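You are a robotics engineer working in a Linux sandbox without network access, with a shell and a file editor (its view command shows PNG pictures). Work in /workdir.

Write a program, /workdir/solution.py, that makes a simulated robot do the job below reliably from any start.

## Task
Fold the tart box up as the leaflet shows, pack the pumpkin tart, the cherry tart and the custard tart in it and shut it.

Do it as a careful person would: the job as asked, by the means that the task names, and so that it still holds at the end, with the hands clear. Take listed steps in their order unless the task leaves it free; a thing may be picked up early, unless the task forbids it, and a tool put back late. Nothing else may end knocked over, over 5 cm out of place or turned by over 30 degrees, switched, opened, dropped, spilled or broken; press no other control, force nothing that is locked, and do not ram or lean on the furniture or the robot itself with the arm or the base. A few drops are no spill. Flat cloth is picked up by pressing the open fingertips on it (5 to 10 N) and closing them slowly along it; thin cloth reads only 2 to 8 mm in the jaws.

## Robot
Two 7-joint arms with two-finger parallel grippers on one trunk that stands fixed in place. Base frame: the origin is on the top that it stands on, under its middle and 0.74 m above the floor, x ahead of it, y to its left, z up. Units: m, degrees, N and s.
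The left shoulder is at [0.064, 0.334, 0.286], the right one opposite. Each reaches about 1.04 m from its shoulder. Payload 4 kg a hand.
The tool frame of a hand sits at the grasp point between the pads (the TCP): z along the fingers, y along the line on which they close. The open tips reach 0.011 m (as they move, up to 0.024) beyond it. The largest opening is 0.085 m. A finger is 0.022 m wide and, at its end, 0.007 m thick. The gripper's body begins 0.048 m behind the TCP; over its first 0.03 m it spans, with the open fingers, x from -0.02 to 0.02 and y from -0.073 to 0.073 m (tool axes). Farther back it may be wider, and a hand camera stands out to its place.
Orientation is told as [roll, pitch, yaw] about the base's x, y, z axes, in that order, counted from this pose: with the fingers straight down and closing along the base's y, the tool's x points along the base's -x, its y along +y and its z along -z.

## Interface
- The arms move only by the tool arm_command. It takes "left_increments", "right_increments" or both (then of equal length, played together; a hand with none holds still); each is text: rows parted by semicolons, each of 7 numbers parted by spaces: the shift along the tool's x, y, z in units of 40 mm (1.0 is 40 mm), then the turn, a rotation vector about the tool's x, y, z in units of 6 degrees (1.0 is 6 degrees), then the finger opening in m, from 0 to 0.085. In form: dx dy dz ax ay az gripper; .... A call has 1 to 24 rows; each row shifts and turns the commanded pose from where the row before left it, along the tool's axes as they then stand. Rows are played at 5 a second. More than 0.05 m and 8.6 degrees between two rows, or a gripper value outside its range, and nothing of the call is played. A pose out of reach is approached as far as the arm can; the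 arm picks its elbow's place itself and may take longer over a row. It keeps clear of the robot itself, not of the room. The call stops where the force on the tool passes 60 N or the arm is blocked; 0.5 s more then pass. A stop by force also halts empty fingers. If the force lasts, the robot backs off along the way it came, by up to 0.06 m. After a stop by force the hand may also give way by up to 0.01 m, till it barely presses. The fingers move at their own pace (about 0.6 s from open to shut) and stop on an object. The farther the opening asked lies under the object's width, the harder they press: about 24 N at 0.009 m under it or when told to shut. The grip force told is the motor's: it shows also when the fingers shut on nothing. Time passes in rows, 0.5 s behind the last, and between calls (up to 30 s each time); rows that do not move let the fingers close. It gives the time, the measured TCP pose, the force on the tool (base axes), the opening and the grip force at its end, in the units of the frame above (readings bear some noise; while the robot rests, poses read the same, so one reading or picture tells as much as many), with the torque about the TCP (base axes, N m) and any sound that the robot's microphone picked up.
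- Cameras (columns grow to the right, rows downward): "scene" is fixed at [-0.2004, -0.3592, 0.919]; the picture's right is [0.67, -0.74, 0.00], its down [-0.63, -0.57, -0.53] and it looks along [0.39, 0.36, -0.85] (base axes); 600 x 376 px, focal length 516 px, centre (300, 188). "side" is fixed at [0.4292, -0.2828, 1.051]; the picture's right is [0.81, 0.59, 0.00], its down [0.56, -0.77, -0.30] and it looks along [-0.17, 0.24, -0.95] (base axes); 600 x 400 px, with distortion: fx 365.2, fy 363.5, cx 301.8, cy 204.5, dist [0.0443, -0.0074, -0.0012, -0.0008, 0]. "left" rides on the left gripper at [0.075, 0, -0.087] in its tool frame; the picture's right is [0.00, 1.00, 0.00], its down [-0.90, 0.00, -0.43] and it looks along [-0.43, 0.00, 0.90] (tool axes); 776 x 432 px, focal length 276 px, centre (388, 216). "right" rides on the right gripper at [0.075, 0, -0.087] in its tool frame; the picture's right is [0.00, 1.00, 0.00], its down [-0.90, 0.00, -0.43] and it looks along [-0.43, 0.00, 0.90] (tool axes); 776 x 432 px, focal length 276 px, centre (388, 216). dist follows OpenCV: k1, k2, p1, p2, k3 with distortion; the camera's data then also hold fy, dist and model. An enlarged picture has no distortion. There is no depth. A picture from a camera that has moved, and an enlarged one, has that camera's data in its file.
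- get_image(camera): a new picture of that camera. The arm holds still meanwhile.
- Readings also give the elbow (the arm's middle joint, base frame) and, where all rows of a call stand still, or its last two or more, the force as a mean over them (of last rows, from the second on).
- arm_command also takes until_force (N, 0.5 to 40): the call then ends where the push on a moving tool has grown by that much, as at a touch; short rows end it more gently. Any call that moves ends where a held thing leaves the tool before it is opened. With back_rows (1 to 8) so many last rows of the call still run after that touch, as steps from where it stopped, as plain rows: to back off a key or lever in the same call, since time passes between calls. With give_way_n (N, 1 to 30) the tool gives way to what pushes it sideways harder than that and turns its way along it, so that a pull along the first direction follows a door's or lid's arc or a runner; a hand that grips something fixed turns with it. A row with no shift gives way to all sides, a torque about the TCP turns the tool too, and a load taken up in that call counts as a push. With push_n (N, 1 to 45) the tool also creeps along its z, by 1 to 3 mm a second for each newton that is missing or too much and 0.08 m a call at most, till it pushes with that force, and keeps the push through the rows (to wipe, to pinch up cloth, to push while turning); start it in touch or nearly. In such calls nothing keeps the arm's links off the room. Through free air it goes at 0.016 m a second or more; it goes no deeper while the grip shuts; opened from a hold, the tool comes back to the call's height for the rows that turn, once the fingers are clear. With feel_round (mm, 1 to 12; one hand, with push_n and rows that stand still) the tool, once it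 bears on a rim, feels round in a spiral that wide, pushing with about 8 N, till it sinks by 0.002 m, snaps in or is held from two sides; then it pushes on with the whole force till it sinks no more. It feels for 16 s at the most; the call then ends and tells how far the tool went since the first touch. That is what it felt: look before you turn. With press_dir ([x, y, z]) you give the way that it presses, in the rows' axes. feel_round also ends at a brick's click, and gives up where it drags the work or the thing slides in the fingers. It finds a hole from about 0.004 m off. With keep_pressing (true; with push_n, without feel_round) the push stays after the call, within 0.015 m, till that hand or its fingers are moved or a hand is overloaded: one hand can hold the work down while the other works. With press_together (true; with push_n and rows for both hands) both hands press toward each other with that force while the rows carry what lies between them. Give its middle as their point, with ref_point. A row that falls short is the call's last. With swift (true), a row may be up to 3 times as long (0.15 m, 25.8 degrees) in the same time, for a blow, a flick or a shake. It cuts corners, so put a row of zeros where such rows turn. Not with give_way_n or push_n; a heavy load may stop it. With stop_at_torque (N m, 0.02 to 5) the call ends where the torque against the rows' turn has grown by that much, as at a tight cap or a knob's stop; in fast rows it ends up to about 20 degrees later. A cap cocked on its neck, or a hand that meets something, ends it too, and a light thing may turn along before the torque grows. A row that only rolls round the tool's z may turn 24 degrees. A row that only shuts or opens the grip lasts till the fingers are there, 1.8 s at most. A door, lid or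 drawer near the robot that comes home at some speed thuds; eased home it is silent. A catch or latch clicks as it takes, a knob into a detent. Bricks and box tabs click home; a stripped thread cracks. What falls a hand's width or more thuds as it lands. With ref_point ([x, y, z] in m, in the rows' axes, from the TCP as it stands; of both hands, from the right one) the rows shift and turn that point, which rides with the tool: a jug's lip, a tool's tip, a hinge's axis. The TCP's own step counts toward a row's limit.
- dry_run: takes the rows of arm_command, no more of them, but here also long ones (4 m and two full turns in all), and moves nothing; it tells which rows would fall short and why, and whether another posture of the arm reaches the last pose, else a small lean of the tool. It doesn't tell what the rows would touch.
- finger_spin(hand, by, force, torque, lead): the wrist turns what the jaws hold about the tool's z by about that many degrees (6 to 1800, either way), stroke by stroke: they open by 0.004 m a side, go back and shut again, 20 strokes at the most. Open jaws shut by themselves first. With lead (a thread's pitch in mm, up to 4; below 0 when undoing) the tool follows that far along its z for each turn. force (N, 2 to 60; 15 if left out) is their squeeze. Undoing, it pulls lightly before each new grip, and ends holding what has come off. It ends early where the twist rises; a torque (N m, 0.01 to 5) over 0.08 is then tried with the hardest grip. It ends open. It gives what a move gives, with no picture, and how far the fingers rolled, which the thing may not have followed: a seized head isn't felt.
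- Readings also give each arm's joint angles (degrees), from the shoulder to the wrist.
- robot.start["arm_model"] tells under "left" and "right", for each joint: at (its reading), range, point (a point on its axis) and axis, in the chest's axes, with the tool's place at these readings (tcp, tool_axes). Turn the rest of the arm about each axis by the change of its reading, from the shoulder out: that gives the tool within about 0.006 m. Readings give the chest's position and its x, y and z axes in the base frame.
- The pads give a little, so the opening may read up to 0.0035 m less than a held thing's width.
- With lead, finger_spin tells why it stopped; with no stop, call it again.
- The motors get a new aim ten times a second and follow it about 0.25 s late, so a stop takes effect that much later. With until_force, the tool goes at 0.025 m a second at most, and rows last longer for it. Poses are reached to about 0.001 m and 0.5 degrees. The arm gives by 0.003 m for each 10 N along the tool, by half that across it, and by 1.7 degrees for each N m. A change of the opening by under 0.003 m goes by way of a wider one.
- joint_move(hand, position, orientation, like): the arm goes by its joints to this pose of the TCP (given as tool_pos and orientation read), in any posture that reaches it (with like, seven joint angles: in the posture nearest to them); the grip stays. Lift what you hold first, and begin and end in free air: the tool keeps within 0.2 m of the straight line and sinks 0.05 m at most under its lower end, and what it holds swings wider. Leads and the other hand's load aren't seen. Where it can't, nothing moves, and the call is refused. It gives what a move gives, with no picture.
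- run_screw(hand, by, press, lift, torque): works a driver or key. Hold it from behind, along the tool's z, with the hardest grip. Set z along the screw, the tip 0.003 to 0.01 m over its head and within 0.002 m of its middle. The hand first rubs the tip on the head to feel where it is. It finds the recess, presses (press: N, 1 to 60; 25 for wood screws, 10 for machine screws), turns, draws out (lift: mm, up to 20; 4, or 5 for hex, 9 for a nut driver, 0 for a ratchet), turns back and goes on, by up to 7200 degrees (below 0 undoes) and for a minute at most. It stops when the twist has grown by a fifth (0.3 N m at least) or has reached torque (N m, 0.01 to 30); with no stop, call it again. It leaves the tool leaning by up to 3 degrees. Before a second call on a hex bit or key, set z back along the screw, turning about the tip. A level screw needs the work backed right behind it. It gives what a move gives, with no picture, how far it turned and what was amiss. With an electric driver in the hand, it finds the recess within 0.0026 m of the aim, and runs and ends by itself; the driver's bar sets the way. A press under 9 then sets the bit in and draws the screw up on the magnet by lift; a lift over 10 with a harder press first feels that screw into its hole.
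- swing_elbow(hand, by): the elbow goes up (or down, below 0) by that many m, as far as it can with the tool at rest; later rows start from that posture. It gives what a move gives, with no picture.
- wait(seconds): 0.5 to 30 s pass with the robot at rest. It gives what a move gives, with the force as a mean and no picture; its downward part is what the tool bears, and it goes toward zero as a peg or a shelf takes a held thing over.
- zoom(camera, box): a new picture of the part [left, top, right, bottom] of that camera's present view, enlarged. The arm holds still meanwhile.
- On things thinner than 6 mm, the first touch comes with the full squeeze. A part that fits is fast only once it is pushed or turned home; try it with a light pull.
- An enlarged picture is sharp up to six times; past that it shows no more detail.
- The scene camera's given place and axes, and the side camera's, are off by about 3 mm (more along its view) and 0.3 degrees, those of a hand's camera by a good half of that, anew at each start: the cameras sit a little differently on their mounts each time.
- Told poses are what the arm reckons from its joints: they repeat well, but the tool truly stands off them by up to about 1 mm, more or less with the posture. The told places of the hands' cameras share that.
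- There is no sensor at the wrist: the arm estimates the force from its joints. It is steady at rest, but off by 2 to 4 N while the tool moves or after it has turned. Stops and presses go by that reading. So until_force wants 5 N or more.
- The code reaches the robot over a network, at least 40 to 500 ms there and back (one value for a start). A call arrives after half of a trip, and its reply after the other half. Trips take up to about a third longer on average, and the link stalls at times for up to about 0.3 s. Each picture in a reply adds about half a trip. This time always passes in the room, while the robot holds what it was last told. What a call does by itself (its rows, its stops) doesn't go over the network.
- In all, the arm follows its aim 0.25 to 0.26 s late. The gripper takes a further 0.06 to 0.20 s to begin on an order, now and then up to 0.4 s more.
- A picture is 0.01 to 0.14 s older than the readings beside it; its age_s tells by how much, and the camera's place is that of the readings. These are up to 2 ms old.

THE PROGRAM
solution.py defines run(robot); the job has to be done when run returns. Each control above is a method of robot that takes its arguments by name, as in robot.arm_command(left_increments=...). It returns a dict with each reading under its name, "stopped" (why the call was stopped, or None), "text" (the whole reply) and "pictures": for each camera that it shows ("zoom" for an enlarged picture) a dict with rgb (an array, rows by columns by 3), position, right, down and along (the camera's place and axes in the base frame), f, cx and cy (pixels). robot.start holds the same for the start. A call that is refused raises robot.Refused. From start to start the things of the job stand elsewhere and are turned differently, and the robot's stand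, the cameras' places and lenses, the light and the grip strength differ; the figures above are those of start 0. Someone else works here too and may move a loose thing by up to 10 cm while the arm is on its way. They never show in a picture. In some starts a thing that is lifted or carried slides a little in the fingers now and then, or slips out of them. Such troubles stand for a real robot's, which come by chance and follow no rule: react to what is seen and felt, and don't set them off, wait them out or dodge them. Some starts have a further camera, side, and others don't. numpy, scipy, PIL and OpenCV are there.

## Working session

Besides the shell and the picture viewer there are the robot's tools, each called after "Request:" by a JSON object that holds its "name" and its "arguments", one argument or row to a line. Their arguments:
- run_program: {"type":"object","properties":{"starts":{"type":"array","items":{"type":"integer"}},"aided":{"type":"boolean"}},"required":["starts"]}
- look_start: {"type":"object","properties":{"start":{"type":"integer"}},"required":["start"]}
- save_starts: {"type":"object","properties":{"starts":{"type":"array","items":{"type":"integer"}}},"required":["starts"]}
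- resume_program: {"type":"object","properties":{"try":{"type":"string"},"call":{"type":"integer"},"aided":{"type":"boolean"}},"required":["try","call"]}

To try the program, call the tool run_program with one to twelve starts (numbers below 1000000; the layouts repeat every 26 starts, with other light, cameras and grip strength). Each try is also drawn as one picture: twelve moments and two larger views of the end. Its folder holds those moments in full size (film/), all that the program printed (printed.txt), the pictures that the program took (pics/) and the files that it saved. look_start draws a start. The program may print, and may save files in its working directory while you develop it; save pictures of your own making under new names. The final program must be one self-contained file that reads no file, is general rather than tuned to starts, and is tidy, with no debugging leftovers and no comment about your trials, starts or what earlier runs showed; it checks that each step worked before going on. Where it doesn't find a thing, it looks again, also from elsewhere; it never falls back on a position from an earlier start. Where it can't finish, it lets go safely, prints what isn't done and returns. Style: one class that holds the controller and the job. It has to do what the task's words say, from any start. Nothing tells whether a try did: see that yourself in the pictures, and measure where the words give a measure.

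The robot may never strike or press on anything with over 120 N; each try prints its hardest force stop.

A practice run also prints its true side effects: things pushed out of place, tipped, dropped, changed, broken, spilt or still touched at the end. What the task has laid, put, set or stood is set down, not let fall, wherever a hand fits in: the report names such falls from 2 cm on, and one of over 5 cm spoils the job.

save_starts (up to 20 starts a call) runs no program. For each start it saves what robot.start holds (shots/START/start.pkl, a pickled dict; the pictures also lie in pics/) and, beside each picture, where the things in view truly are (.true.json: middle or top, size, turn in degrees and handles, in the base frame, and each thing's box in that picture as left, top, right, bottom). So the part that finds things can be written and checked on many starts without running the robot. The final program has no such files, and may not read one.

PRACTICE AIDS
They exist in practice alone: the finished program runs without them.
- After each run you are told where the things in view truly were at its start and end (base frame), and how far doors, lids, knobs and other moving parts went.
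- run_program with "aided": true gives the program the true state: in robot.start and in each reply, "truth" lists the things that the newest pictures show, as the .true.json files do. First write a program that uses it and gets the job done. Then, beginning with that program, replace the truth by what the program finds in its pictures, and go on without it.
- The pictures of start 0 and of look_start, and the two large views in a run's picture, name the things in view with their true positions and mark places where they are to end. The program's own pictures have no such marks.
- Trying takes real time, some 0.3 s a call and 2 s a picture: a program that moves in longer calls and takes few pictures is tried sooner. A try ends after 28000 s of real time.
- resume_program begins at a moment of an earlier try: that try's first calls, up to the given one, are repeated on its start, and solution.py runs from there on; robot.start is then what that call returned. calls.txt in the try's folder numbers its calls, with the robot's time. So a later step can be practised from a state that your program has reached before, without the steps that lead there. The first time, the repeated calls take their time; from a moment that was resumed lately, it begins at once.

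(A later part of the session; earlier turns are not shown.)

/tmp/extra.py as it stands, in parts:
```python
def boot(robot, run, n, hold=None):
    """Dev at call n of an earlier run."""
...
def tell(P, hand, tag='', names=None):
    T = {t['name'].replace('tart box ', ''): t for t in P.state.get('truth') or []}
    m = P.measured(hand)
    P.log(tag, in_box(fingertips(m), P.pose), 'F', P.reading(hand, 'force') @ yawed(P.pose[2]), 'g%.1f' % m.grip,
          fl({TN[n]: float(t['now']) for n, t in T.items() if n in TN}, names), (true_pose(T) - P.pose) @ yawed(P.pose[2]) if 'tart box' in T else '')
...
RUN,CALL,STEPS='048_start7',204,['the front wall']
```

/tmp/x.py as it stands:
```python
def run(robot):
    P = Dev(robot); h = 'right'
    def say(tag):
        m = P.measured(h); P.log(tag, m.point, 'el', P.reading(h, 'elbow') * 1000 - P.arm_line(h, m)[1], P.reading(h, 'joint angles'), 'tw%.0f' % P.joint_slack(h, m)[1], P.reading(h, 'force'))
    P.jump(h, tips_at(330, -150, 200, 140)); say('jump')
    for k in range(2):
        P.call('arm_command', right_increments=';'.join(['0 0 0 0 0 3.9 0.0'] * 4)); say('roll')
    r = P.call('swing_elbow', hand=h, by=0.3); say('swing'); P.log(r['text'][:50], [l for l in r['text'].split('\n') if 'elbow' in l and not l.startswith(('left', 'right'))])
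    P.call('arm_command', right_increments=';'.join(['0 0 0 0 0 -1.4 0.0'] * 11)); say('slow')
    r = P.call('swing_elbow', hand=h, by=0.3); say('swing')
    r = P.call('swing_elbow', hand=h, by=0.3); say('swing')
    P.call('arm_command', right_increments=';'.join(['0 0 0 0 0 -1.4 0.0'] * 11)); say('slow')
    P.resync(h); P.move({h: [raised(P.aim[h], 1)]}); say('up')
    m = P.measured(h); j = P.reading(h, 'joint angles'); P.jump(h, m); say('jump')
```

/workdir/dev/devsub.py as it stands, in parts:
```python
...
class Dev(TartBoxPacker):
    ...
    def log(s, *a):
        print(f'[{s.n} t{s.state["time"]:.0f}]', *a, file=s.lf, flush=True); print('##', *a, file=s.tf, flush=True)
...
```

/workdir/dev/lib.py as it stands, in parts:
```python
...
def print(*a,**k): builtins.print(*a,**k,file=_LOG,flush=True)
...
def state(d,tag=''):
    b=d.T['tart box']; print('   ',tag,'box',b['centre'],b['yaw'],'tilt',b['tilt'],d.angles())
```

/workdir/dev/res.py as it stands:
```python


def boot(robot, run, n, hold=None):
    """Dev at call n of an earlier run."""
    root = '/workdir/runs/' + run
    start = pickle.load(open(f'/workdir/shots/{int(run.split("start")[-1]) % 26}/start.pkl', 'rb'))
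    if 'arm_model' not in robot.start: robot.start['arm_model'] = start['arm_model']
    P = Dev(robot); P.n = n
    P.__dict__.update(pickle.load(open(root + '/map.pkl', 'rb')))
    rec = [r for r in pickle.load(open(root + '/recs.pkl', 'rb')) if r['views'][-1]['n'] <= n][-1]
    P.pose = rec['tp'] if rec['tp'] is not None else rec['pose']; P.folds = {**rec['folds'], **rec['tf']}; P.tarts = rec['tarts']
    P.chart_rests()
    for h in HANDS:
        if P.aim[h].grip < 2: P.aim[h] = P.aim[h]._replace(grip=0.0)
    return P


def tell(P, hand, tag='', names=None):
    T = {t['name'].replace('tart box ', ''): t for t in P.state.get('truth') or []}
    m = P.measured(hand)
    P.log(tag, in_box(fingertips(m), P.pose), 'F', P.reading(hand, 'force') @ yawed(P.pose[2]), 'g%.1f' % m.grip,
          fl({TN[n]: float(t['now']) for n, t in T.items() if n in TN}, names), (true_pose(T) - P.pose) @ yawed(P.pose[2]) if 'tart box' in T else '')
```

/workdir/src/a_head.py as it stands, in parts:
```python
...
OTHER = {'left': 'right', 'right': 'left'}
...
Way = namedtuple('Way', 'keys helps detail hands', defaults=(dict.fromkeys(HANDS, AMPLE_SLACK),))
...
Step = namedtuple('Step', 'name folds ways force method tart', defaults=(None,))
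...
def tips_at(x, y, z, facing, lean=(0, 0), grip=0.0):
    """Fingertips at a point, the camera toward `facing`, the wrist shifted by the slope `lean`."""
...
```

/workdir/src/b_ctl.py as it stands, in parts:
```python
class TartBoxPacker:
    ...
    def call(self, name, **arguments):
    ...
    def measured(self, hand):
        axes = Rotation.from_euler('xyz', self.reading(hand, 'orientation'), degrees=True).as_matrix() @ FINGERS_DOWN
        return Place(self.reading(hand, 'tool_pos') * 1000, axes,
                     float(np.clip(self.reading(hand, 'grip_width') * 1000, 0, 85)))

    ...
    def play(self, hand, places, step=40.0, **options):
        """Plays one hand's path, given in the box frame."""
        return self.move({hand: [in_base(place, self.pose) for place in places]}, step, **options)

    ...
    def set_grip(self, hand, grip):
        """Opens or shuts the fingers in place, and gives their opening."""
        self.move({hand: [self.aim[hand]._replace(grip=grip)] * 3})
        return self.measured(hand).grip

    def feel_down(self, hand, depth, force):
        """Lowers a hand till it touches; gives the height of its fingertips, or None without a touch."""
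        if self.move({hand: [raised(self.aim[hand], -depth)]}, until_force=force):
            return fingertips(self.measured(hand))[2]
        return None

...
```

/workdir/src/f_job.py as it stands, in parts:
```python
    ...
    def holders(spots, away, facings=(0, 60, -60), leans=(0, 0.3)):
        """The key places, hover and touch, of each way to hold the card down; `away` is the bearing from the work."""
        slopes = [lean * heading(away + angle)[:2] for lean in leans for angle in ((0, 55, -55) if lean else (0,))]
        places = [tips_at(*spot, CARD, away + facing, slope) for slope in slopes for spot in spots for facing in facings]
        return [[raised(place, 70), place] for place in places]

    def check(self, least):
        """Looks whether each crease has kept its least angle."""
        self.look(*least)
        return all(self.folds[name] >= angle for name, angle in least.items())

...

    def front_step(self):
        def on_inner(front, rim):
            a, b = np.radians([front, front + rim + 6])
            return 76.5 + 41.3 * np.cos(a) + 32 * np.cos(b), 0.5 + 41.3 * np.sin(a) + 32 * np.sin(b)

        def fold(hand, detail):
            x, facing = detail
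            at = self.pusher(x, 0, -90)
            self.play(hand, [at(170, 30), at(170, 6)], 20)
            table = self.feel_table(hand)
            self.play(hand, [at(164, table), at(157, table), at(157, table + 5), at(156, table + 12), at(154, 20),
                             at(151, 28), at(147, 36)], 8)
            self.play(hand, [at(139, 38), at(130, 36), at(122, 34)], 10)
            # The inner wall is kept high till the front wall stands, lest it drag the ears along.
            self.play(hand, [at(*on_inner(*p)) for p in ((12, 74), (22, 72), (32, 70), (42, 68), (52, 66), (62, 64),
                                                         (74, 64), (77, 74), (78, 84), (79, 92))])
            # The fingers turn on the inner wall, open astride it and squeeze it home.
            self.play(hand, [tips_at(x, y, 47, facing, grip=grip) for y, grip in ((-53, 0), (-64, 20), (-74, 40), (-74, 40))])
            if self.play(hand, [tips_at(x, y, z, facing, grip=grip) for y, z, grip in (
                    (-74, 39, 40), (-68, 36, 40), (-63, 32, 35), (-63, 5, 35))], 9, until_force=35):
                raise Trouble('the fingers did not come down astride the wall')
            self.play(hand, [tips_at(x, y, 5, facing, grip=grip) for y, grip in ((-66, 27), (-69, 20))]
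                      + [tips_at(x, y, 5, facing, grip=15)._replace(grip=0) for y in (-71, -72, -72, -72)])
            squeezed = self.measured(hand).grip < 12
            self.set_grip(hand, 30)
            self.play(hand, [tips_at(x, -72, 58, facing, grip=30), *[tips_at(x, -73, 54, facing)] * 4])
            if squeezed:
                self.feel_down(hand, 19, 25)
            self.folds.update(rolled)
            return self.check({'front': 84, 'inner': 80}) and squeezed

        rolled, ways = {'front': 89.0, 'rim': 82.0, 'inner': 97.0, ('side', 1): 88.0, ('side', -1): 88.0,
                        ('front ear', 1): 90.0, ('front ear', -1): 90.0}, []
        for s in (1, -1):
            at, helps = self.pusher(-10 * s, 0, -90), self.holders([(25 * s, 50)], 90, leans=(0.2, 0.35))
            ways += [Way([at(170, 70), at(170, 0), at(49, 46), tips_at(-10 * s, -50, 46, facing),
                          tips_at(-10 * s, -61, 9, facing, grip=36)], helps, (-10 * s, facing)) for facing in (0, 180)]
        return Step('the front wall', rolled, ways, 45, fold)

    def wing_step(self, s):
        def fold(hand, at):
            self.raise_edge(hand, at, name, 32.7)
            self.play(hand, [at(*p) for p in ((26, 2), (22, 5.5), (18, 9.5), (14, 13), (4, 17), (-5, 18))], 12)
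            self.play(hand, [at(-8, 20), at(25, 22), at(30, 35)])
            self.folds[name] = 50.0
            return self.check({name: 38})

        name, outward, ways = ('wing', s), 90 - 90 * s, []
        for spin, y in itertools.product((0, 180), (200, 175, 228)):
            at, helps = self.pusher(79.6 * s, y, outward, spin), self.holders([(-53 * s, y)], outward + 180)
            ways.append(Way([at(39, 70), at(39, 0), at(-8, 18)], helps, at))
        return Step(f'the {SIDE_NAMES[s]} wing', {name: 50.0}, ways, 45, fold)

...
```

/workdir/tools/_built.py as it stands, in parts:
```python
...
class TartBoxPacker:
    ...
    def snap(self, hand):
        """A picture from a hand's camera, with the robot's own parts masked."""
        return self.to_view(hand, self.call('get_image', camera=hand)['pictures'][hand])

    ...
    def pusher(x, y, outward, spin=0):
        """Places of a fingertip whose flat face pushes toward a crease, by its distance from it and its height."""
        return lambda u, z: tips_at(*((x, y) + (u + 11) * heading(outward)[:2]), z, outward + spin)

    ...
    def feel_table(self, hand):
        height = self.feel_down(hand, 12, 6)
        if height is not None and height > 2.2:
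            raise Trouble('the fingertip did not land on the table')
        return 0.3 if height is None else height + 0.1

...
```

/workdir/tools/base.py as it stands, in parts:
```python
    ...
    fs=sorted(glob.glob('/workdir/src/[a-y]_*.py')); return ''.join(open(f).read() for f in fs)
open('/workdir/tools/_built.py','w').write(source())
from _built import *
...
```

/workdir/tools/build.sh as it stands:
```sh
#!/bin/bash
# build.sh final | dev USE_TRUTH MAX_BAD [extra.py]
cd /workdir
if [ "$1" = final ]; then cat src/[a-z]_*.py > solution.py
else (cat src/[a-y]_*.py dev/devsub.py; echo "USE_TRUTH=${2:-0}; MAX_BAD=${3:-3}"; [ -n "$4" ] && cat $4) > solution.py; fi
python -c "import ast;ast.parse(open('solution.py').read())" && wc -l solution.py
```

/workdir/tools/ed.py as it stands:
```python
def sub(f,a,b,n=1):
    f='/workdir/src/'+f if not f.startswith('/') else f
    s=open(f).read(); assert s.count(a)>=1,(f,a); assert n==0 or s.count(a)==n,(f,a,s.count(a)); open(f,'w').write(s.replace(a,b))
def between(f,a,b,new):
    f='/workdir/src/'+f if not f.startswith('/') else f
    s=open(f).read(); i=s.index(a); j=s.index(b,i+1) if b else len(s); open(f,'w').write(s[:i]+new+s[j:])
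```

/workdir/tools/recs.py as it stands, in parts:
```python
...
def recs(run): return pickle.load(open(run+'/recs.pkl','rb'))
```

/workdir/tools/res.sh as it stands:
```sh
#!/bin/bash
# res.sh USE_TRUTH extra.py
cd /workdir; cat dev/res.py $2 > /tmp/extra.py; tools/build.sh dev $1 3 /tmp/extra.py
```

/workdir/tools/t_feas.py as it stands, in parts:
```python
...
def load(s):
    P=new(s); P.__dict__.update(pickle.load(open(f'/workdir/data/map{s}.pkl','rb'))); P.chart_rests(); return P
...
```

```bash
cd /workdir; cat tools/tr.sh; for r in "055_start29 190 218" "055_start34 183 210" "055_start28 176 197" "055_start50 164 186"; do echo "== $r"; tools/tr.sh $r 130 | grep -v "hold_down\|travel\|raise_elb\|lift_hands"; done
```

```text
#!/bin/bash
# tr.sh RUN FROM TO [width]
awk -v a=$2 -v b=$3 '$1+0>=a && $1+0<=b' /workdir/runs/$1/trace.txt | grep -v '^##' | sed -E 's/ +/ /g; s/\[ /[/g; s/ \]/]/g; s/stopped in row ([0-9]+) .(left|right) hand.: the force on the tool changed.*/TOUCH/' | cut -c1-${4:-130}
== 055_start29 190 218
205 t376 fold r [-11. -181.5 6.] F[1.1 -0.9 -4.7] g0.0 el22 
206 t378 feel_down<feel_table r [-10.7 -180.7 -1.2] F[-1.2 0.9 0.9] g0.0 el21 TOUCH
207 t380 fold r [-9.7 -163.4 35.9] F[0.1 -7.8 4.2] g0.0 el29 
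208 t382 fold r [-9.4 -131.9 42.2] F[-3.4 -3.5 20.] g0.0 el28 
209 t384 fold r [-10.1 -63.1 42.3] F[-0.7 -0.4 0.3] g0.0 el33 
210 t388 fold r [-9.7 -74.1 47.4] F[0.9 1.3 0.9] g40.0 el43 
211 t390 fold r [-9.8 -62.9 4.7] F[0.7 -2.1 -0.1] g34.8 el41 
212 t392 fold r [-9.6 -71.7 4.5] F[1.4 -2.3 1.3] g0.0 el41 
213 t394 set_grip<fold r [-9.7 -71.5 5.5] F[0.7 -2.3 0.9] g30.0 el42 
214 t396 fold r [-9.9 -73. 53.6] F[1.5 -1.7 -0.2] g0.0 el43 
215 t397 feel_down<fold r [-10.6 -72.8 34.5] F[-0. 0.3 0.6] g0.0 el42 
== 055_start34 183 210
197 t406 fold l [-9.5 -181. 6.2] F[-1.8 0.5 2.7] g0.0 el62 
198 t408 feel_down<feel_table l [-10.6 -181.1 -0.9] F[-1.1 -0.1 1.2] g0.0 el61 TOUCH
199 t411 fold l [-8.9 -164.2 35.1] F[2.5 -11. 2.2] g0.0 el70 
200 t412 fold l [-9.2 -132. 41.3] F[2.8 -3.1 16.3] g0.0 el70 
201 t415 fold l [-9.4 -62.9 42.8] F[-0.3 -0.8 -0.5] g0.0 el75 
202 t419 fold l [-9.6 -73.6 47.5] F[-0.4 -0.8 1.2] g40.0 el1 
203 t422 fold l [-9.7 -62.8 4.2] F[0.4 0.3 0.2] g34.8 el1 
204 t424 fold l [-10. -71.3 4.6] F[0.4 0.3 -1.3] g0.0 el1 
205 t426 set_grip<fold l [-10. -71.1 5.2] F[0.8 0.3 -0.8] g29.9 el1 
206 t428 fold l [-9.5 -72.5 53.6] F[0.6 0.3 -0.5] g0.0 el1 
207 t430 feel_down<fold l [-9.5 -72.5 34.6] F[-0.7 -0.7 -0.7] g0.0 el1 
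== 055_start28 176 197
185 t314 fold r [-10. -180.7 6.2] F[-1.9 -1.5 -1.4] g0.0 el53 
186 t315 feel_down<feel_table r [-9.6 -180.9 -1.1] F[0.2 1.7 0.2] g0.0 el51 TOUCH
187 t318 fold r [-10.2 -162.6 36.8] F[1.5 -8.7 1.2] g0.0 el59 
188 t319 fold r [-11. -133.1 33.8] F[0.6 -1.8 0.7] g0.0 el59 
189 t322 fold r [-10.5 -60.5 45.6] F[-0.9 0.9 5.4] g0.0 el63 
190 t325 fold r [-10.1 -71.6 49.2] F[1.4 2.6 2.4] g40.4 el12 
191 t328 fold r [-9.5 -61.3 9.6] F[0.7 -1.6 10.1] g39.3 el11 
192 t330 fold r [-9.7 -68. 16.] F[-3.5 -1.1 24.5] g20.4 el13 
193 t332 set_grip<fold r [-9.7 -66.6 17.5] F[0.4 1.5 1.6] g30.8 el15 
194 t334 fold r [-10.3 -72.8 54.] F[-0.3 -0.7 1.8] g0.0 el11 
== 055_start50 164 186
173 t305 fold l [-9.1 -180. 5.8] F[1. 0.8 0.4] g0.0 el21 
174 t306 feel_down<feel_table l [-10.2 -180.4 -0.8] F[0.1 0.1 0.8] g0.0 el19 TOUCH
175 t308 fold l [-10.6 -163. 37.5] F[1.2 -8.9 3.1] g0.0 el28 
176 t310 fold l [-10.8 -134.4 34.4] F[-0.1 -4.1 1.4] g0.0 el27 
177 t312 fold l [-11. -62.1 46.4] F[1.1 -0.3 11.] g0.0 el26 
178 t316 fold l [-11.3 -72.4 49.] F[-1.8 1.4 5.4] g40.0 el34 
179 t318 fold l [-10.9 -60.6 5.5] F[1.1 1.6 1.6] g35.6 el26 
180 t320 fold l [-10.8 -73.1 5.5] F[1.4 -6.4 2.4] g9.2 el25 
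181 t322 set_grip<fold l [-11. -72.9 6.5] F[0.5 -0.4 -0.3] g30.5 el26 
182 t324 fold l [-11.5 -72.4 54.2] F[-0.7 -0.4 -0.2] g0.0 el36 
183 t325 feel_down<fold l [-11.1 -72.2 43.2] F[3.8 0. 20.9] g0.0 el35 heard: click, click
```

```bash
cd /workdir; cat > tools/t_front.py <<'EOF'
import pickle,glob,sys
N=[('side',1),('side',-1),('front ear',1),('front ear',-1),'front','rim','inner']
for run in sorted(sum((glob.glob('/workdir/runs/'+a+'*') for a in sys.argv[1:]),[])):
    try: R=pickle.load(open(run+'/recs.pkl','rb'))
    except Exception: continue
    cur={}; out=[]; last=None
    for r in R:
        cur.update(r['tf'])
        if r['step']=='the front wall':
            t=tuple(round(cur.get(n,-1)) for n in N)
            if last is None or max(abs(a-b) for a,b in zip(t,last))>3: out.append(f"{r['views'][0]['n']}:"+','.join(map(str,t)))
            last=t
    print(run[-7:],' '.join(out))
EOF
python tools/t_front.py 055 048; for r in "055_start43 190 212" "055_start48 215 232" "055_start31 146 170"; do echo "== $r"; tools/tr.sh $r 100 | grep -v "hold_down\|travel\|raise_elb\|lift_hands"; done
```

```text
_start0 139:77,76,88,89,0,0,0 147:77,82,88,89,0,0,0 170:89,89,90,90,89,81,98
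_start1 141:78,75,88,88,0,0,0 159:89,89,90,90,89,84,96
start22 
_start7 188:77,74,87,86,0,0,0 203:82,80,87,86,49,45,34 244:81,80,87,86,28,38,29 264:81,80,88,88,41,46,34
start28 171:82,81,89,86,0,0,0 196:82,81,88,86,51,55,30 219:89,89,90,90,89,82,97
start29 185:80,81,86,87,0,0,0 217:80,81,86,87,0,21,29
start30 172:81,82,90,88,0,0,0 201:89,89,90,90,89,83,96
start31 151:82,80,87,87,0,0,0 169:82,80,86,87,30,26,15 174:82,80,86,87,41,42,23 197:89,89,90,90,89,83,96
start33 208:82,80,88,89,0,0,0 242:88,88,90,90,89,82,97
start34 190:81,82,88,86,0,0,0 209:81,82,88,86,0,16,35
start43 192:81,82,89,90,0,0,0 211:81,82,89,88,51,56,32 233:81,82,89,90,47,56,32 254:81,82,89,90,46,57,27 275:81,82,89,90,42,58,27 333:75,81,103,114,20,134,46 356:73,78,91,104,21,136,45
start48 200:81,82,88,90,0,0,0 231:81,82,88,89,50,57,33 253:81,82,88,89,40,59,28 312:81,82,88,90,50,60,28 353:89,89,90,90,89,84,94
start50 166:80,80,89,87,0,0,0 185:89,89,90,90,89,84,95
start51 
== 055_start43 190 212
199 t390 fold l [-10. -180.7 6.] F[-2.4 1.4 -1.] g0.0 el40 
200 t391 feel_down<feel_table l [-9.3 -180.6 -1.1] F[0.9 -0.9 2.7] g0.0 el37 TOUCH
201 t394 fold l [-11.3 -162.9 36.9] F[3.1 -9.4 3.1] g0.0 el47 
202 t395 fold l [-11.3 -134.8 33.8] F[2.2 -3.6 2.2] g0.0 el44 
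203 t398 fold l [-10.7 -62.5 45.6] F[2.1 0.9 10.7] g0.0 el43 
204 t402 fold l [-10.9 -73.1 48.1] F[1.4 -0.9 5.8] g40.4 el18 
205 t405 fold l [-11.1 -61.3 8.3] F[1.5 3.7 8.6] g41.2 el14 
206 t407 fold l [-11.3 -64.6 13.] F[2.1 -5.3 6.4] g33.6 el19 stopped in row 4 (left hand): the held 
207 t408 fold l [-11.3 -64.7 12.8] F[1.3 12.4 24.3] g33.6 el17 
208 t411 set_grip<fold l [-11.1 -64.7 15.3] F[1.2 0.3 -1.2] g30.8 el20 
209 t413 fold l [-10.5 -71.5 51.6] F[0.1 -0.9 0.7] g0.0 el18 
== 055_start48 215 232
220 t390 fold r [-9.7 -180.5 6.2] F[0.3 0.7 -1.4] g0.0 el51 
221 t391 feel_down<feel_table r [-9.7 -180.7 -0.9] F[1.2 -2.8 1.9] g0.0 el51 TOUCH
222 t394 fold r [-10.1 -163.9 36.7] F[-0.1 -9.1 3.3] g0.0 el56 
223 t395 fold r [-10.3 -135.2 34.1] F[-0.8 -4.3 -0.4] g0.0 el56 
224 t398 fold r [-10.6 -60.6 46.3] F[0.8 1.1 7.2] g0.0 el55 
225 t401 fold r [-11.5 -73.4 48.9] F[-3.5 -0.4 2.3] g40.0 el18 
226 t404 fold r [-11.9 -61.5 10.8] F[-1. -2.9 9.3] g42.2 el15 
227 t407 fold r [-11.8 -62.3 12.6] F[-1.6 8.6 8.8] g40.0 el17 
228 t413 set_grip<fold r [-12. -62.7 14.3] F[-0.5 -3.8 1.2] g38.9 el17 
229 t415 fold r [-10.6 -72.9 54.3] F[0.1 -2.3 -0.1] g0.0 el15 
== 055_start31 146 170
158 t274 fold r [-9.9 -180.8 6.1] F[1.2 0.7 0.] g0.0 el51 
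159 t275 feel_down<feel_table r [-9.7 -180.9 -1.] F[-0.8 0.2 0.1] g0.0 el51 TOUCH
160 t278 fold r [-10.5 -164.7 36.1] F[-1. -9.7 1.3] g0.0 el54 
161 t279 fold r [-10.1 -134.3 34.5] F[-0.3 -3.2 0.6] g0.0 el53 
162 t282 fold r [-10. -60.5 46.4] F[-2.4 0.6 6.4] g0.0 el53 
163 t285 fold r [-9.3 -72.1 49.1] F[0.9 0.3 2.9] g40.0 el20 
164 t288 fold r [-8.9 -61.9 10.9] F[-0.7 -1.2 10.5] g40.0 el20 
165 t290 fold r [-8.8 -63.7 13.2] F[-0.4 5.9 11.] g35.8 el23 
166 t292 set_grip<fold r [-8.1 -63.3 15.7] F[-0.5 -1.6 3.6] g30.7 el23 
167 t294 fold r [-10. -75.9 56.6] F[-2.2 -4.2 4.3] g10.2 el19 
```

```bash
cd /workdir; cat dev/f1.py; ls dev; cat tools/lg.sh; sed -n 176,186p runs/055_start28/calls.txt | cut -c1-100; grep -n "" runs/055_start28/trace.txt | grep -A12 "way r" | sed -n 1,1p >/dev/null; tools/tr.sh 055_start28 176 185 120
```

```text
def run(robot):
    P = boot(robot, RUN, CALL)
    N = ['front', 'rim', 'inner', ('side', 1), ('front ear', 1), ('front ear', -1)]
    P.call('get_image', camera='scene')
    play = P.play
    def played(hand, places, *a, **k):
        r = play(hand, places, *a, **k); tell(P, hand, '', N); return r
    P.play = played
    steps = P.fold_steps(1); steps = [s for s in steps if s.name in STEPS]
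    try:
        for s in steps:
            P.plan[s.name] = P.pose, []; P.log(P.attempt([s]))
    except Trouble: pass
devsub.py
e1.py
e10.py
e11.py
e12.py
e13.py
e14.py
e15.py
e16.py
e17.py
e18.py
e19.py
e2.py
e20.py
e21.py
e3.py
e4.py
e5.py
e6.py
e7.py
e8.py
e9.py
f1.py
front_a.py
front_b.py
lib.py
mk.sh
ops.py
res.py
s1.py
#!/bin/bash
d=$(ls -d /workdir/runs/* | tail -1); sed -E 's/ +/ /g; s/\[ /[/g; s/ \]/]/g; s/^\[([0-9]+) t[0-9]+\]/\1/' $d/log.txt | cut -c1-${1:-150}
176 297.0 s get_image
177 308.1 s arm_command
178 308.2 s get_image
179 308.4 s get_image
180 309.9 s arm_command
181 311.1 s arm_command
182 312.3 s arm_command
183 312.4 s get_image
184 312.5 s get_image
185 314.1 s arm_command
186 315.3 s arm_command
177 t308 travel l [25.4 50.2 73.4] F[-0.5 1.9 0.5] g0.0 el14 r [-10.7 -181.2 69.6] F[-1. -1.5 -1.8] g0.0 el55 
180 t310 hold_down l [24.2 49.9 10.9] F[2.2 -0.6 -0.1] g0.0 el3 
181 t311 feel_down<hold_down l [24.3 49.6 4.3] F[-1. 0.4 2.9] g0.0 el2 TOUCH
182 t312 hold_down l [24.4 49.7 3.2] F[-0.9 9.5 42.3] g0.0 el2 
185 t314 fold r [-10. -180.7 6.2] F[-1.9 -1.5 -1.4] g0.0 el53 
```

```bash
cd /workdir; cat > dev/g1.py <<'EOF'
def run(robot):
    P = boot(robot, RUN, CALL); hand = HAND; x = X; facing = FACING
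    N = ['front', 'rim', 'inner', ('side', 1), ('side', -1), ('front ear', 1), ('front ear', -1)]
    def go(places, step=40., **k):
        for p in places:
            P.play(hand, [p], step, **k); P.call('get_image', camera='scene') if not P.state.get('truth') else 0; tell(P, hand, '', N)
    def on_inner(front, rim):
        a, b = np.radians([front, front + rim + 6])
        return 76.5 + 41.3 * np.cos(a) + 32 * np.cos(b), 0.5 + 41.3 * np.sin(a) + 32 * np.sin(b)
    at = P.pusher(x, 0, -90)
    P.play(hand, [at(170, 30), at(170, 6)], 20); table = P.feel_table(hand)
    P.play(hand, [at(164, table), at(157, table), at(157, table + 5)], 8)
    go([at(156, table + 12), at(154, 20), at(151, 28), at(147, 36)], 8)
    go([at(139, 38), at(130, 36), at(122, 34)], 10)
    go([at(*on_inner(*p)) for p in ((12, 74), (32, 70), (52, 66), (62, 64), (74, 64), (77, 74), (78, 84), (79, 92))], 10)
    go([tips_at(x, y, 47, facing, grip=grip) for y, grip in ((-53, 0), (-64, 20), (-74, 40))])
    go([tips_at(x, y, z, facing, grip=grip) for y, z, grip in ((-74, 39, 40), (-68, 36, 40), (-63, 32, 35), (-63, 25, 35), (-63, 18, 35), (-63, 11, 35), (-63, 5, 35))], 9)
    P.snap(OTHER[hand]); P.call('zoom', camera=OTHER[hand], box=[200, 100, 576, 400])
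    go([tips_at(x, y, 5, facing, grip=grip) for y, grip in ((-66, 27), (-69, 20))] + [tips_at(x, y, 5, facing, grip=15)._replace(grip=0) for y in (-71, -72)])
EOF
(cat dev/g1.py; echo "RUN,CALL,HAND,X,FACING='055_start28',184,'right',-10,0") > /tmp/x.py; tools/res.sh 1 /tmp/x.py
```

```text
1825 solution.py
```

Request:
{"name": "resume_program", "arguments": {
  "try": "055_start28",
  "call": 184,
  "aided": true
}}

```text
start 28: the program crashed; ended at 342 s after 31 calls; force stops 0; side effects: tart box is still touched; tart box front is still touched; tart box inner is still touched; picture: runs/056_start28/film.png
truly, at the start (base frame, m): tart box middle [0.243, 0.115, 0.002], turned 48.0 degrees; pumpkin tart middle [0.316, -0.194, 0.019], turned 80.0 degrees; tart box inside top [0.242, 0.116, 0.003], turned 48.0 degrees; cherry tart middle [0.231, -0.179, 0.019], turned 80.0 degrees; custard tart middle [0.147, -0.165, 0.019], turned 80.0 degrees; tart box right front ear middle [0.386, 0.127, 0.002], turned to -0.0 degrees (shut 90.0, open 0.0); tart box inner wall middle [0.351, 0.018, 0.002], turned to 0.0 degrees (shut 90.0, open 0.0); tart box wall top middle [0.333, 0.034, 0.002], turned to -0.0 degrees (shut 90.0, open 0.0); tart box front wall middle [0.315, 0.05, 0.002], turned to -0.0 degrees (shut 90.0, open 0.0); tart box right side middle [0.313, 0.193, 0.002], turned to 0.0 degrees (shut 90.0, open 0.0); tart box left front ear middle [0.247, -0.029, 0.002], turned to -0.0 degrees (shut 90.0, open 0.0); tart board middle [0.231, -0.179, 0.005], turned 80.0 degrees; tart box right back ear middle [0.24, 0.257, 0.002], turned to 0.0 degrees (shut 90.0, open 0.0); tart box left side middle [0.173, 0.037, 0.002], turned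 to 0.0 degrees (shut 90.0, open 0.0)
truly, at the end (base frame, m): tart box middle [0.316, 0.097, 0.001], turned 18.0 degrees; pumpkin tart middle [0.316, -0.194, 0.019], turned 80.0 degrees; tart box inside top [0.316, 0.099, 0.003], turned 18.0 degrees; cherry tart middle [0.231, -0.179, 0.019], turned 80.0 degrees; custard tart middle [0.147, -0.165, 0.019], turned 80.0 degrees; tart box inner wall middle [0.335, 0.039, 0.023], turned to 54.9 degrees (shut 90.0, open 0.0); tart box wall top middle [0.339, 0.028, 0.042], turned to 98.5 degrees (shut 90.0, open 0.0); tart box front wall middle [0.34, 0.024, 0.022], turned to 90.7 degrees (shut 90.0, open 0.0); tart box right back ear middle [0.351, 0.185, 0.021], turned to 90.6 degrees (shut 90.0, open 0.0); tart box left front ear middle [0.283, 0.01, 0.022], turned to 92.0 degrees (shut 90.0, open 0.0); tart box back wall middle [0.286, 0.189, 0.001], turned to 0.4 degrees (shut 90.0, open 0.0); tart box right front ear middle [0.394, 0.046, 0.022], turned to 92.1 degrees (shut 90.0, open 0.0); tart box right side middle [0.396, 0.123, 0.022], turned to 90.7 degrees (shut 90.0, open 0.0); tart box left back ear middle [0.236, 0.148, 0.021], turned to 89.8 degrees (shut 90.0, open 0.0); tart box left side middle [0.236, 0.071, 0.022], turned to 90.7 degrees (shut 90.0, open 0.0); tart box lid middle [0.257, 0.277, 0.002], turned to -0.1 degrees (shut 90.0, open 0.0)
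truly, parts that move: tart box right front ear turns from 90 (shut) to 0 (open) degrees: -0 at the start, -7.5 to 156.4 on the way, 92.1 at the end; tart box inner wall turns from 90 (shut) to 0 (open) degrees: 0 at the start, 0 to 54.9 on the way, 54.9 at the end; tart box wall top turns from 90 (shut) to 0 (open) degrees: -0 at the start, -0 to 98.6 on the way, 98.5 at the end; tart box front wall turns from 90 (shut) to 0 (open) degrees: -0 at the start, -0 to 91 on the way, 90.7 at the end; tart box right side turns from 90 (shut) to 0 (open) degrees: 0 at the start, 0 to 137.9 on the way, 90.7 at the end; tart box left front ear turns from 90 (shut) to 0 (open) degrees: -0 at the start, -3.6 to 151.2 on the way, 92 at the end; tart box right back ear turns from 90 (shut) to 0 (open) degrees: 0 at the start, -7.5 to 160 on the way, 90.6 at the end; tart box left side turns from 90 (shut) to 0 (open) degrees: 0 at the start, 0 to 136.1 on the way, 90.7 at the end
Traceback (most recent call last):
  File "solution.py", line 1823, in run
    P.snap(OTHER[hand]); P.call('zoom', camera=OTHER[hand], box=[200, 100, 576, 400])
                         ~~~~~~^^^^^^^^^^^^^^^^^^^^^^^^^^^^^^^^^^^^^^^^^^^^^^^^^^^^^^
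  File "solution.py", line 1722, in call
    if name != 'get_image': print(s.n, f't{r["time"]:.0f}', '<'.join(who), *out, note, file=s.tf, flush=True)
                                           ~^^^^^^^^
KeyError: 'time'
```

```bash
cd /workdir; tools/lg.sh
```

```text
188 [-11. -173.7 9.4] F [-0.2 -10.1 -0.3] g0.0 front=4 rim=3 inner=2 s+=82 s-=81 fe+=89 fe-=86 [0. 0. 0.]
189 [-11.1 -171.4 19.] F [-0.7 -11.7 1.4] g0.0 front=6 rim=8 inner=7 s+=82 s-=81 fe+=89 fe-=86 [0. 0. 0.]
190 [-10.9 -168.6 27.] F [0.1 -10.9 2.3] g0.0 front=8 rim=11 inner=10 s+=82 s-=81 fe+=89 fe-=86 [0. 0. 0.]
191 [-10.9 -163.3 36.1] F [-1.3 -9.9 3.] g0.0 front=11 rim=16 inner=14 s+=82 s-=81 fe+=89 fe-=86 [0. 0. 0.]
192 [-10.6 -153.4 38.6] F [-2.1 -6.8 3.6] g0.0 front=1 rim=42 inner=19 s+=82 s-=81 fe+=89 fe-=86 [0. 0. 0.]
193 [-10.6 -142.5 35.9] F [-0.1 -4. 2.8] g0.0 front=4 rim=57 inner=16 s+=82 s-=81 fe+=89 fe-=86 [0. 0. 0.]
194 [-10.7 -134. 34.2] F [-0.1 -2.3 2.4] g0.0 front=7 rim=65 inner=15 s+=82 s-=81 fe+=89 fe-=86 [0. 0. 0.]
195 [-10.6 -128.4 40.3] F [1. -3.6 0.4] g0.0 front=15 rim=65 inner=14 s+=82 s-=81 fe+=89 fe-=86 [0. 0. 0.]
196 [-10.3 -114.5 52.4] F [0.5 -4. -0.5] g0.0 front=35 rim=62 inner=13 s+=82 s-=81 fe+=89 fe-=86 [0. 0. 0.]
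197 [-10.4 -95.6 59.9] F [-0.2 -4.2 1.] g0.0 front=56 rim=58 inner=12 s+=82 s-=81 fe+=89 fe-=86 [0. 0. 0.]
198 [-10.4 -85.5 61.1] F [0.9 -2.8 1.3] g0.0 front=67 rim=56 inner=11 s+=82 s-=81 fe+=89 fe-=86 [-0.1 -0.2 0.]
199 [-10.6 -72.7 59.5] F [0.9 -2.4 4.4] g0.0 front=79 rim=56 inner=11 s+=82 s-=81 fe+=89 fe-=87 [-0.1 -0.2 0.]
200 [-10.4 -67.1 54.8] F [-0.6 -1.5 3.7] g0.0 front=83 rim=62 inner=12 s+=82 s-=81 fe+=89 fe-=89 [-0.1 -0.2 0.]
201 [-10.4 -63.2 51.4] F [-0.3 -1.1 8.4] g0.0 front=86 rim=62 inner=18 s+=82 s-=82 fe+=93 fe-=93 [-0.1 -0.2 0.]
202 [-10.5 -60.9 46.4] F [-0.2 -0.2 8.8] g0.0 front=87 rim=69 inner=21 s+=84 s-=84 fe+=95 fe-=95 [-0.1 -0.4 -0.2]
204 [-9.9 -52.7 48.5] F [0.1 0.2 3.7] g0.0 front=88 rim=69 inner=14 s+=84 s-=84 fe+=96 fe-=96 [-0.2 -0.6 -0.2]
205 [-9.9 -63. 48.5] F [0.8 0.8 3.3] g20.0 front=89 rim=68 inner=14 s+=84 s-=84 fe+=98 fe-=98 [-0.2 -0.6 -0.2]
206 [-10. -72.8 49.] F [-0.1 0.8 3.8] g40.4 front=89 rim=69 inner=14 s+=84 s-=84 fe+=98 fe-=98 [-0.2 -0.6 -0.2]
207 [-10. -71.9 43.] F [-0.2 0.6 6.3] g40.4 front=89 rim=76 inner=18 s+=86 s-=86 fe+=98 fe-=97 [-0.2 -0.6 -0.2]
208 [-10.2 -65.9 40.4] F [-1. -0.6 8.4] g41.6 front=91 rim=77 inner=19 s+=87 s-=87 fe+=100 fe-=99 [-0.2 -0.6 -0.2]
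209 [-10.2 -61. 35.7] F [0.1 -0.3 8.1] g36.8 front=91 rim=83 inner=21 s+=89 s-=89 fe+=98 fe-=98 [-0.2 -0.6 -0.2]
210 [-10. -61.4 28.8] F [-0.1 0.3 8.4] g37.2 front=91 rim=96 inner=20 s+=90 s-=90 fe+=94 fe-=94 [-0.2 -0.6 -0.2]
211 [-10.1 -61.3 22.7] F [-1.4 -0.8 12.7] g38.4 front=91 rim=98 inner=32 s+=91 s-=91 fe+=93 fe-=93 [-0.2 -0.6 -0.2]
212 [-10. -61.8 17.3] F [-0.7 -0.8 12.4] g38.4 front=91 rim=99 inner=44 s+=91 s-=91 fe+=93 fe-=93 [-0.2 -0.6 -0.2]
213 [-9.9 -62. 11.1] F [-0.6 -0.6 12.] g40.0 front=91 rim=98 inner=55 s+=91 s-=91 fe+=92 fe-=92 [-0.2 -0.6 -0.2]
```

```bash
cd /workdir; cat > /tmp/e3.py <<'EOF'
import sys; sys.path.insert(0,'/workdir/tools')
from ed import *
between('f_job.py','    def front_step(self):','    def wing_step','''    def front_step(self):
        def on_inner(front, rim):
            a, b = np.radians([front, front + rim + 6])
            return 76.5 + 41.3 * np.cos(a) + 32 * np.cos(b), 0.5 + 41.3 * np.sin(a) + 32 * np.sin(b)

        def astride(x, facing, grip, z):
            return tips_at(x, grip / 2 - 78, z, facing, grip=grip)

        def fold(hand, detail):
            x, facing = detail
            at = self.pusher(x, 0, -90)
            self.play(hand, [at(171, 30), at(171, 6)], 20)
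            if self.folds['rim'] + self.folds['inner'] < 15:
                table = self.feel_table(hand)
                self.play(hand, [at(164, table), at(157, table), at(157, table + 5), at(156, table + 12), at(154, 20),
                                 at(151, 28), at(147, 36), at(139, 38), at(131, 38)], 9)
                self.play(hand, [at(150, 44), at(171, 40), at(171, 6)], 30)
            self.play(hand, [at(*p) for p in ((160, 7), (152, 15), (144, 23), (134, 30), (122, 34))], 12)
            # The inner wall is kept high till the front wall stands, lest it drag the ears along.
            self.play(hand, [at(*on_inner(*p)) for p in ((12, 74), (22, 72), (32, 70), (42, 68), (52, 66), (62, 64),
                                                         (74, 64), (77, 74), (78, 84), (79, 92))])
            # The fingers turn on the inner wall and open astride it; the inner one then follows its arc down.
            self.play(hand, [tips_at(x, y, 47, facing, grip=grip) for y, grip in ((-53, 0), (-64, 20), (-74, 40), (-74, 40))])
            self.play(hand, [tips_at(x, -74, 39, facing, grip=40), tips_at(x, -66, 36, facing, grip=40)], 9)
            for grip, z in ((40, 33), (37, 27), (34, 21), (30, 16), (26, 13), (21, 11), (15, 10)):
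                self.play(hand, [astride(x, facing, grip, z)])
            self.play(hand, [astride(x, facing, 12, 10)._replace(grip=0)] * 3)
            squeezed = self.measured(hand).grip < 12
            self.set_grip(hand, 30)
            self.play(hand, [tips_at(x, -72, 58, facing, grip=30), *[tips_at(x, -73, 54, facing)] * 4])
            if squeezed:
                self.feel_down(hand, 19, 25)
            self.folds.update(rolled)
            return self.check({'front': 84, 'inner': 80}) and squeezed

        rolled, ways = {'front': 89.0, 'rim': 82.0, 'inner': 97.0, ('side', 1): 88.0, ('side', -1): 88.0,
                        ('front ear', 1): 90.0, ('front ear', -1): 90.0}, []
        for s in (1, -1):
            at, helps = self.pusher(-10 * s, 0, -90), self.holders([(25 * s, 50)], 90, leans=(0.2, 0.35))
            ways += [Way([at(171, 70), at(171, 0), at(49, 46), astride(-10 * s, facing, 40, 36),
                          astride(-10 * s, facing, 12, 10)], helps, (-10 * s, facing)) for facing in (0, 180)]
        return Step('the front wall', rolled, ways, 45, fold)

''')
sub('/workdir/dev/devsub.py',"if name != 'get_image': print(s.n,","if name not in ('get_image', 'zoom'): print(s.n,")
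EOF
python /tmp/e3.py; cat > dev/g2.py <<'EOF'
def which(robot):
    for run, call, *rest in POINTS:
        line = [l for l in open(f'/workdir/runs/{run}/calls.txt') if l.split()[0] == str(call)][0]
        if abs(float(line.split()[1]) - robot.start['time']) < 0.16: return (run, call, *rest)
POINTS = [('055_start28', 184, 'right', 0), ('055_start29', 204, 'right', 0), ('055_start34', 196, 'left', 1), ('055_start43', 198, 'left', 1),
          ('055_start48', 219, 'right', 1), ('055_start31', 157, 'right', 0)]
def run(robot):
    RUN, CALL, hand, w = which(robot)
    P = boot(robot, RUN, CALL); P.holder = OTHER[hand]
    N = ['front', 'rim', 'inner', ('side', 1), ('front ear', 1), ('front ear', -1)]
    play = P.play
    def played(hand, places, *a, **k):
        r = play(hand, places, *a, **k); tell(P, hand, '', N); return r
    P.play = played
    P.check = lambda least: tell(P, hand, 'end', N) or True
    step = P.front_step()
    try: P.log(step.method(hand, step.ways[w].detail))
    except Trouble as e: P.log('TROUBLE', e)
EOF
tools/res.sh 1 dev/g2.py; cat > tools/lg.sh <<'EOF'
#!/bin/bash
# lg.sh [N last runs]
for d in $(ls -d /workdir/runs/* | tail -${1:-1}); do echo "== $d"; sed -E 's/ +/ /g; s/\[ /[/g; s/ \]/]/g; s/^\[([0-9]+) t[0-9]+\]/\1/; s/ \[[^]]*\]$//; s/\.[0-9]?([] ])/\1/g; s/(front|rim|inner|s\+|fe.)=//g' $d/log.txt | cut -c1-150; done
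EOF
```

```text
1827 solution.py
```

Request:
{"name": "resume_program", "arguments": {
  "try": "055_start28",
  "call": 184,
  "aided": true
}}

```text
start 28: the program ran to its end; ended at 346 s after 21 calls; force stops 0; side effects: tart box is still touched; tart box inner is still touched; picture: runs/057_start28/film.png
truly, at the start (base frame, m): tart box middle [0.243, 0.115, 0.002], turned 48.0 degrees; pumpkin tart middle [0.316, -0.194, 0.019], turned 80.0 degrees; tart box inside top [0.242, 0.116, 0.003], turned 48.0 degrees; cherry tart middle [0.231, -0.179, 0.019], turned 80.0 degrees; custard tart middle [0.147, -0.165, 0.019], turned 80.0 degrees; tart box right front ear middle [0.386, 0.127, 0.002], turned to -0.0 degrees (shut 90.0, open 0.0); tart box inner wall middle [0.351, 0.018, 0.002], turned to 0.0 degrees (shut 90.0, open 0.0); tart box wall top middle [0.333, 0.034, 0.002], turned to -0.0 degrees (shut 90.0, open 0.0); tart box front wall middle [0.315, 0.05, 0.002], turned to -0.0 degrees (shut 90.0, open 0.0); tart box right side middle [0.313, 0.193, 0.002], turned to 0.0 degrees (shut 90.0, open 0.0); tart box left front ear middle [0.247, -0.029, 0.002], turned to -0.0 degrees (shut 90.0, open 0.0); tart board middle [0.231, -0.179, 0.005], turned 80.0 degrees; tart box right back ear middle [0.24, 0.257, 0.002], turned to 0.0 degrees (shut 90.0, open 0.0); tart box left side middle [0.173, 0.037, 0.002], turned to 0.0 degrees (shut 90.0, open 0.0)
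truly, at the end (base frame, m): tart box middle [0.316, 0.097, 0.001], turned 18.0 degrees; pumpkin tart middle [0.316, -0.194, 0.019], turned 80.0 degrees; tart box inside top [0.316, 0.098, 0.003], turned 18.0 degrees; cherry tart middle [0.231, -0.179, 0.019], turned 80.0 degrees; custard tart middle [0.147, -0.165, 0.019], turned 80.0 degrees; tart box inner wall middle [0.343, 0.014, 0.049], turned to 41.3 degrees (shut 90.0, open 0.0); tart box right back ear middle [0.354, 0.186, 0.025], turned to 90.6 degrees (shut 90.0, open 0.0); tart box wall top middle [0.349, -0.003, 0.034], turned to 58.4 degrees (shut 90.0, open 0.0); tart box back wall middle [0.286, 0.189, 0.001], turned to 0.4 degrees (shut 90.0, open 0.0); tart box front wall middle [0.345, 0.01, 0.016], turned to 45.8 degrees (shut 90.0, open 0.0); tart box left front ear middle [0.281, 0.006, 0.026], turned to 86.1 degrees (shut 90.0, open 0.0); tart box right side middle [0.399, 0.124, 0.022], turned to 82.4 degrees (shut 90.0, open 0.0); tart box right front ear middle [0.398, 0.045, 0.025], turned to 87.6 degrees (shut 90.0, open 0.0); tart box left back ear middle [0.233, 0.146, 0.025], turned to 89.8 degrees (shut 90.0, open 0.0); tart box left side middle [0.233, 0.07, 0.022], turned to 81.2 degrees (shut 90.0, open 0.0); tart box lid middle [0.257, 0.276, 0.002], turned to -0.2 degrees (shut 90.0, open 0.0)
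truly, parts that move: tart box right front ear turns from 90 (shut) to 0 (open) degrees: -0 at the start, -0 to 99 on the way, 87.6 at the end; tart box inner wall turns from 90 (shut) to 0 (open) degrees: 0 at the start, 0 to 77.5 on the way, 41.3 at the end; tart box wall top turns from 90 (shut) to 0 (open) degrees: -0 at the start, -0 to 97 on the way, 58.4 at the end; tart box front wall turns from 90 (shut) to 0 (open) degrees: -0 at the start, -0.2 to 91 on the way, 45.8 at the end; tart box right side turns from 90 (shut) to 0 (open) degrees: 0 at the start, 0 to 90.4 on the way, 82.4 at the end; tart box left front ear turns from 90 (shut) to 0 (open) degrees: -0 at the start, -0 to 99 on the way, 86.1 at the end; tart box right back ear turns from 90 (shut) to 0 (open) degrees: 0 at the start, 0 to 90.6 on the way, 90.6 at the end; tart box left side turns from 90 (shut) to 0 (open) degrees: 0 at the start, 0 to 90.4 on the way, 81.2 at the end
```

```bash
cd /workdir; tools/lg.sh
```

```text
== /workdir/runs/057_start28
185 [-9 -181 5] F [-1 -0 -3] g0 0 -0 -0 82 89 86
187 [-9 -144 40] F [-0 -6 8] g0 -0 54 19 82 89 86
188 [-9 -181 5] F [1 0 0] g0 -0 23 5 82 89 86
189 [-9 -134 34] F [-0 -3 0] g0 7 63 17 82 89 86
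190 [-9 -60 46] F [-0 1 9] g0 87 65 25 83 95 95
191 [-9 -72 48] F [3 1 5] g40 89 66 18 83 98 98
192 [-9 -62 40] F [0 1 8] g42 91 69 26 85 99 99
193 [-9 -57 36] F [0 -2 9] g43 91 70 26 86 99 99
194 [-9 -58 33] F [-0 -1 11] g40 91 66 42 86 98 98
196 [-9 -60 23] F [-0 -0 8] g37 91 91 41 89 94 94
198 [-9 -62 17] F [0 -1 5] g30 90 96 42 90 92 92
199 [-9 -64 14] F [1 -0 4] g26 90 96 50 90 91 91
201 [-9 -66 11] F [-0 0 3] g22 89 97 59 90 90 90
202 [-9 -68 11] F [-0 3 5] g20 88 90 71 89 89 89
203 [-9 -68 11] F [0 4 3] g18 88 86 78 89 89 89
205 [-9 -73 54] F [0 -1 3] g6 46 58 41 82 88 86
205 end [-9 -73 54] F [0 -1 3] g6 46 58 41 82 88 86
205 False
```

```bash
cd /workdir; cat > /tmp/e4.py <<'EOF'
import sys; sys.path.insert(0,'/workdir/tools')
from ed import *
between('f_job.py',"            for grip, z in ((40, 33)","            squeezed = ",'''            self.play(hand, [astride(x, facing, *p) for p in ((40, 33), (37, 27), (34, 21), (30, 16), (26, 12), (22, 9))], 5)
            self.play(hand, [astride(x, facing, *p) for p in ((22, 3), (22, 3), (22, 4.5))], 5)
            self.play(hand, [astride(x, facing, grip, 4.5)._replace(grip=0) for grip in (17, 13, 12, 12)])
''')
EOF
python /tmp/e4.py; tools/res.sh 1 dev/g2.py
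```

```text
1827 solution.py
```

Request:
{"name": "resume_program", "arguments": {
  "try": "055_start28",
  "call": 184,
  "aided": true
}}

```text
start 28: the program ran to its end; ended at 339 s after 14 calls; force stops 0; side effects: tart box is still touched; tart box inner is still touched; picture: runs/058_start28/film.png
truly, at the start (base frame, m): tart box middle [0.243, 0.115, 0.002], turned 48.0 degrees; pumpkin tart middle [0.316, -0.194, 0.019], turned 80.0 degrees; tart box inside top [0.242, 0.116, 0.003], turned 48.0 degrees; cherry tart middle [0.231, -0.179, 0.019], turned 80.0 degrees; custard tart middle [0.147, -0.165, 0.019], turned 80.0 degrees; tart box right front ear middle [0.386, 0.127, 0.002], turned to -0.0 degrees (shut 90.0, open 0.0); tart box inner wall middle [0.351, 0.018, 0.002], turned to 0.0 degrees (shut 90.0, open 0.0); tart box wall top middle [0.333, 0.034, 0.002], turned to -0.0 degrees (shut 90.0, open 0.0); tart box front wall middle [0.315, 0.05, 0.002], turned to -0.0 degrees (shut 90.0, open 0.0); tart box right side middle [0.313, 0.193, 0.002], turned to 0.0 degrees (shut 90.0, open 0.0); tart box left front ear middle [0.247, -0.029, 0.002], turned to -0.0 degrees (shut 90.0, open 0.0); tart board middle [0.231, -0.179, 0.005], turned 80.0 degrees; tart box right back ear middle [0.24, 0.257, 0.002], turned to 0.0 degrees (shut 90.0, open 0.0); tart box left side middle [0.173, 0.037, 0.002], turned to 0.0 degrees (shut 90.0, open 0.0)
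truly, at the end (base frame, m): tart box middle [0.316, 0.097, 0.001], turned 18.0 degrees; pumpkin tart middle [0.316, -0.194, 0.019], turned 80.0 degrees; tart box inside top [0.316, 0.098, 0.003], turned 18.0 degrees; cherry tart middle [0.231, -0.179, 0.019], turned 80.0 degrees; custard tart middle [0.147, -0.165, 0.019], turned 80.0 degrees; tart box inner wall middle [0.341, 0.02, 0.049], turned to 41.4 degrees (shut 90.0, open 0.0); tart box right back ear middle [0.354, 0.186, 0.025], turned to 90.6 degrees (shut 90.0, open 0.0); tart box wall top middle [0.347, 0.001, 0.037], turned to 61.3 degrees (shut 90.0, open 0.0); tart box back wall middle [0.286, 0.189, 0.001], turned to 0.4 degrees (shut 90.0, open 0.0); tart box front wall middle [0.344, 0.012, 0.018], turned to 52.0 degrees (shut 90.0, open 0.0); tart box left front ear middle [0.281, 0.006, 0.026], turned to 86.1 degrees (shut 90.0, open 0.0); tart box right side middle [0.399, 0.124, 0.022], turned to 82.4 degrees (shut 90.0, open 0.0); tart box right front ear middle [0.397, 0.046, 0.025], turned to 88.3 degrees (shut 90.0, open 0.0); tart box left back ear middle [0.233, 0.146, 0.025], turned to 89.8 degrees (shut 90.0, open 0.0); tart box left side middle [0.233, 0.07, 0.022], turned to 81.2 degrees (shut 90.0, open 0.0); tart box lid middle [0.257, 0.277, 0.002], turned to -0.1 degrees (shut 90.0, open 0.0)
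truly, parts that move: tart box right front ear turns from 90 (shut) to 0 (open) degrees: -0 at the start, -0 to 99.4 on the way, 88.3 at the end; tart box inner wall turns from 90 (shut) to 0 (open) degrees: 0 at the start, 0 to 75.3 on the way, 41.4 at the end; tart box wall top turns from 90 (shut) to 0 (open) degrees: -0 at the start, -0 to 97.5 on the way, 61.3 at the end; tart box front wall turns from 90 (shut) to 0 (open) degrees: -0 at the start, -0.2 to 91 on the way, 52 at the end; tart box right side turns from 90 (shut) to 0 (open) degrees: 0 at the start, 0 to 90.4 on the way, 82.4 at the end; tart box left front ear turns from 90 (shut) to 0 (open) degrees: -0 at the start, -0 to 99.3 on the way, 86.1 at the end; tart box right back ear turns from 90 (shut) to 0 (open) degrees: 0 at the start, 0 to 90.6 on the way, 90.6 at the end; tart box left side turns from 90 (shut) to 0 (open) degrees: 0 at the start, 0 to 90.4 on the way, 81.2 at the end
```

```bash
cd /workdir; tools/lg.sh | tail -8
```

```text
191 [-9 -71 48] F [2 1 4] g40 89 69 15 84 97 97
192 [-9 -63 39] F [2 1 7] g41 91 76 20 87 99 99
194 [-9 -66 10] F [0 0 3] g22 89 97 59 90 90 90
195 [-9 -66 8] F [0 2 6] g23 89 98 59 90 90 90
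196 [-9 -68 8] F [1 3 3] g20 88 87 75 89 89 89
198 [-10 -73 54] F [-0 0 1] g0 52 61 41 82 88 86
198 end [-10 -73 54] F [-0 0 1] g0 52 61 41 82 88 86
198 False
```

```bash
cd /workdir; cat > /tmp/e4.py <<'EOF'
import sys; sys.path.insert(0,'/workdir/tools')
from ed import *
between('f_job.py',"            self.play(hand, [astride(x, facing, *p) for p in ((22, 3)","            squeezed = ",'''            for y in (-70, -73, -76, -79, -82, -73):
                self.play(hand, [tips_at(x, y, 7, facing, grip=12)._replace(grip=0)] * 2)
''')
EOF
python /tmp/e4.py; tools/res.sh 1 dev/g2.py
```

```text
1827 solution.py
```

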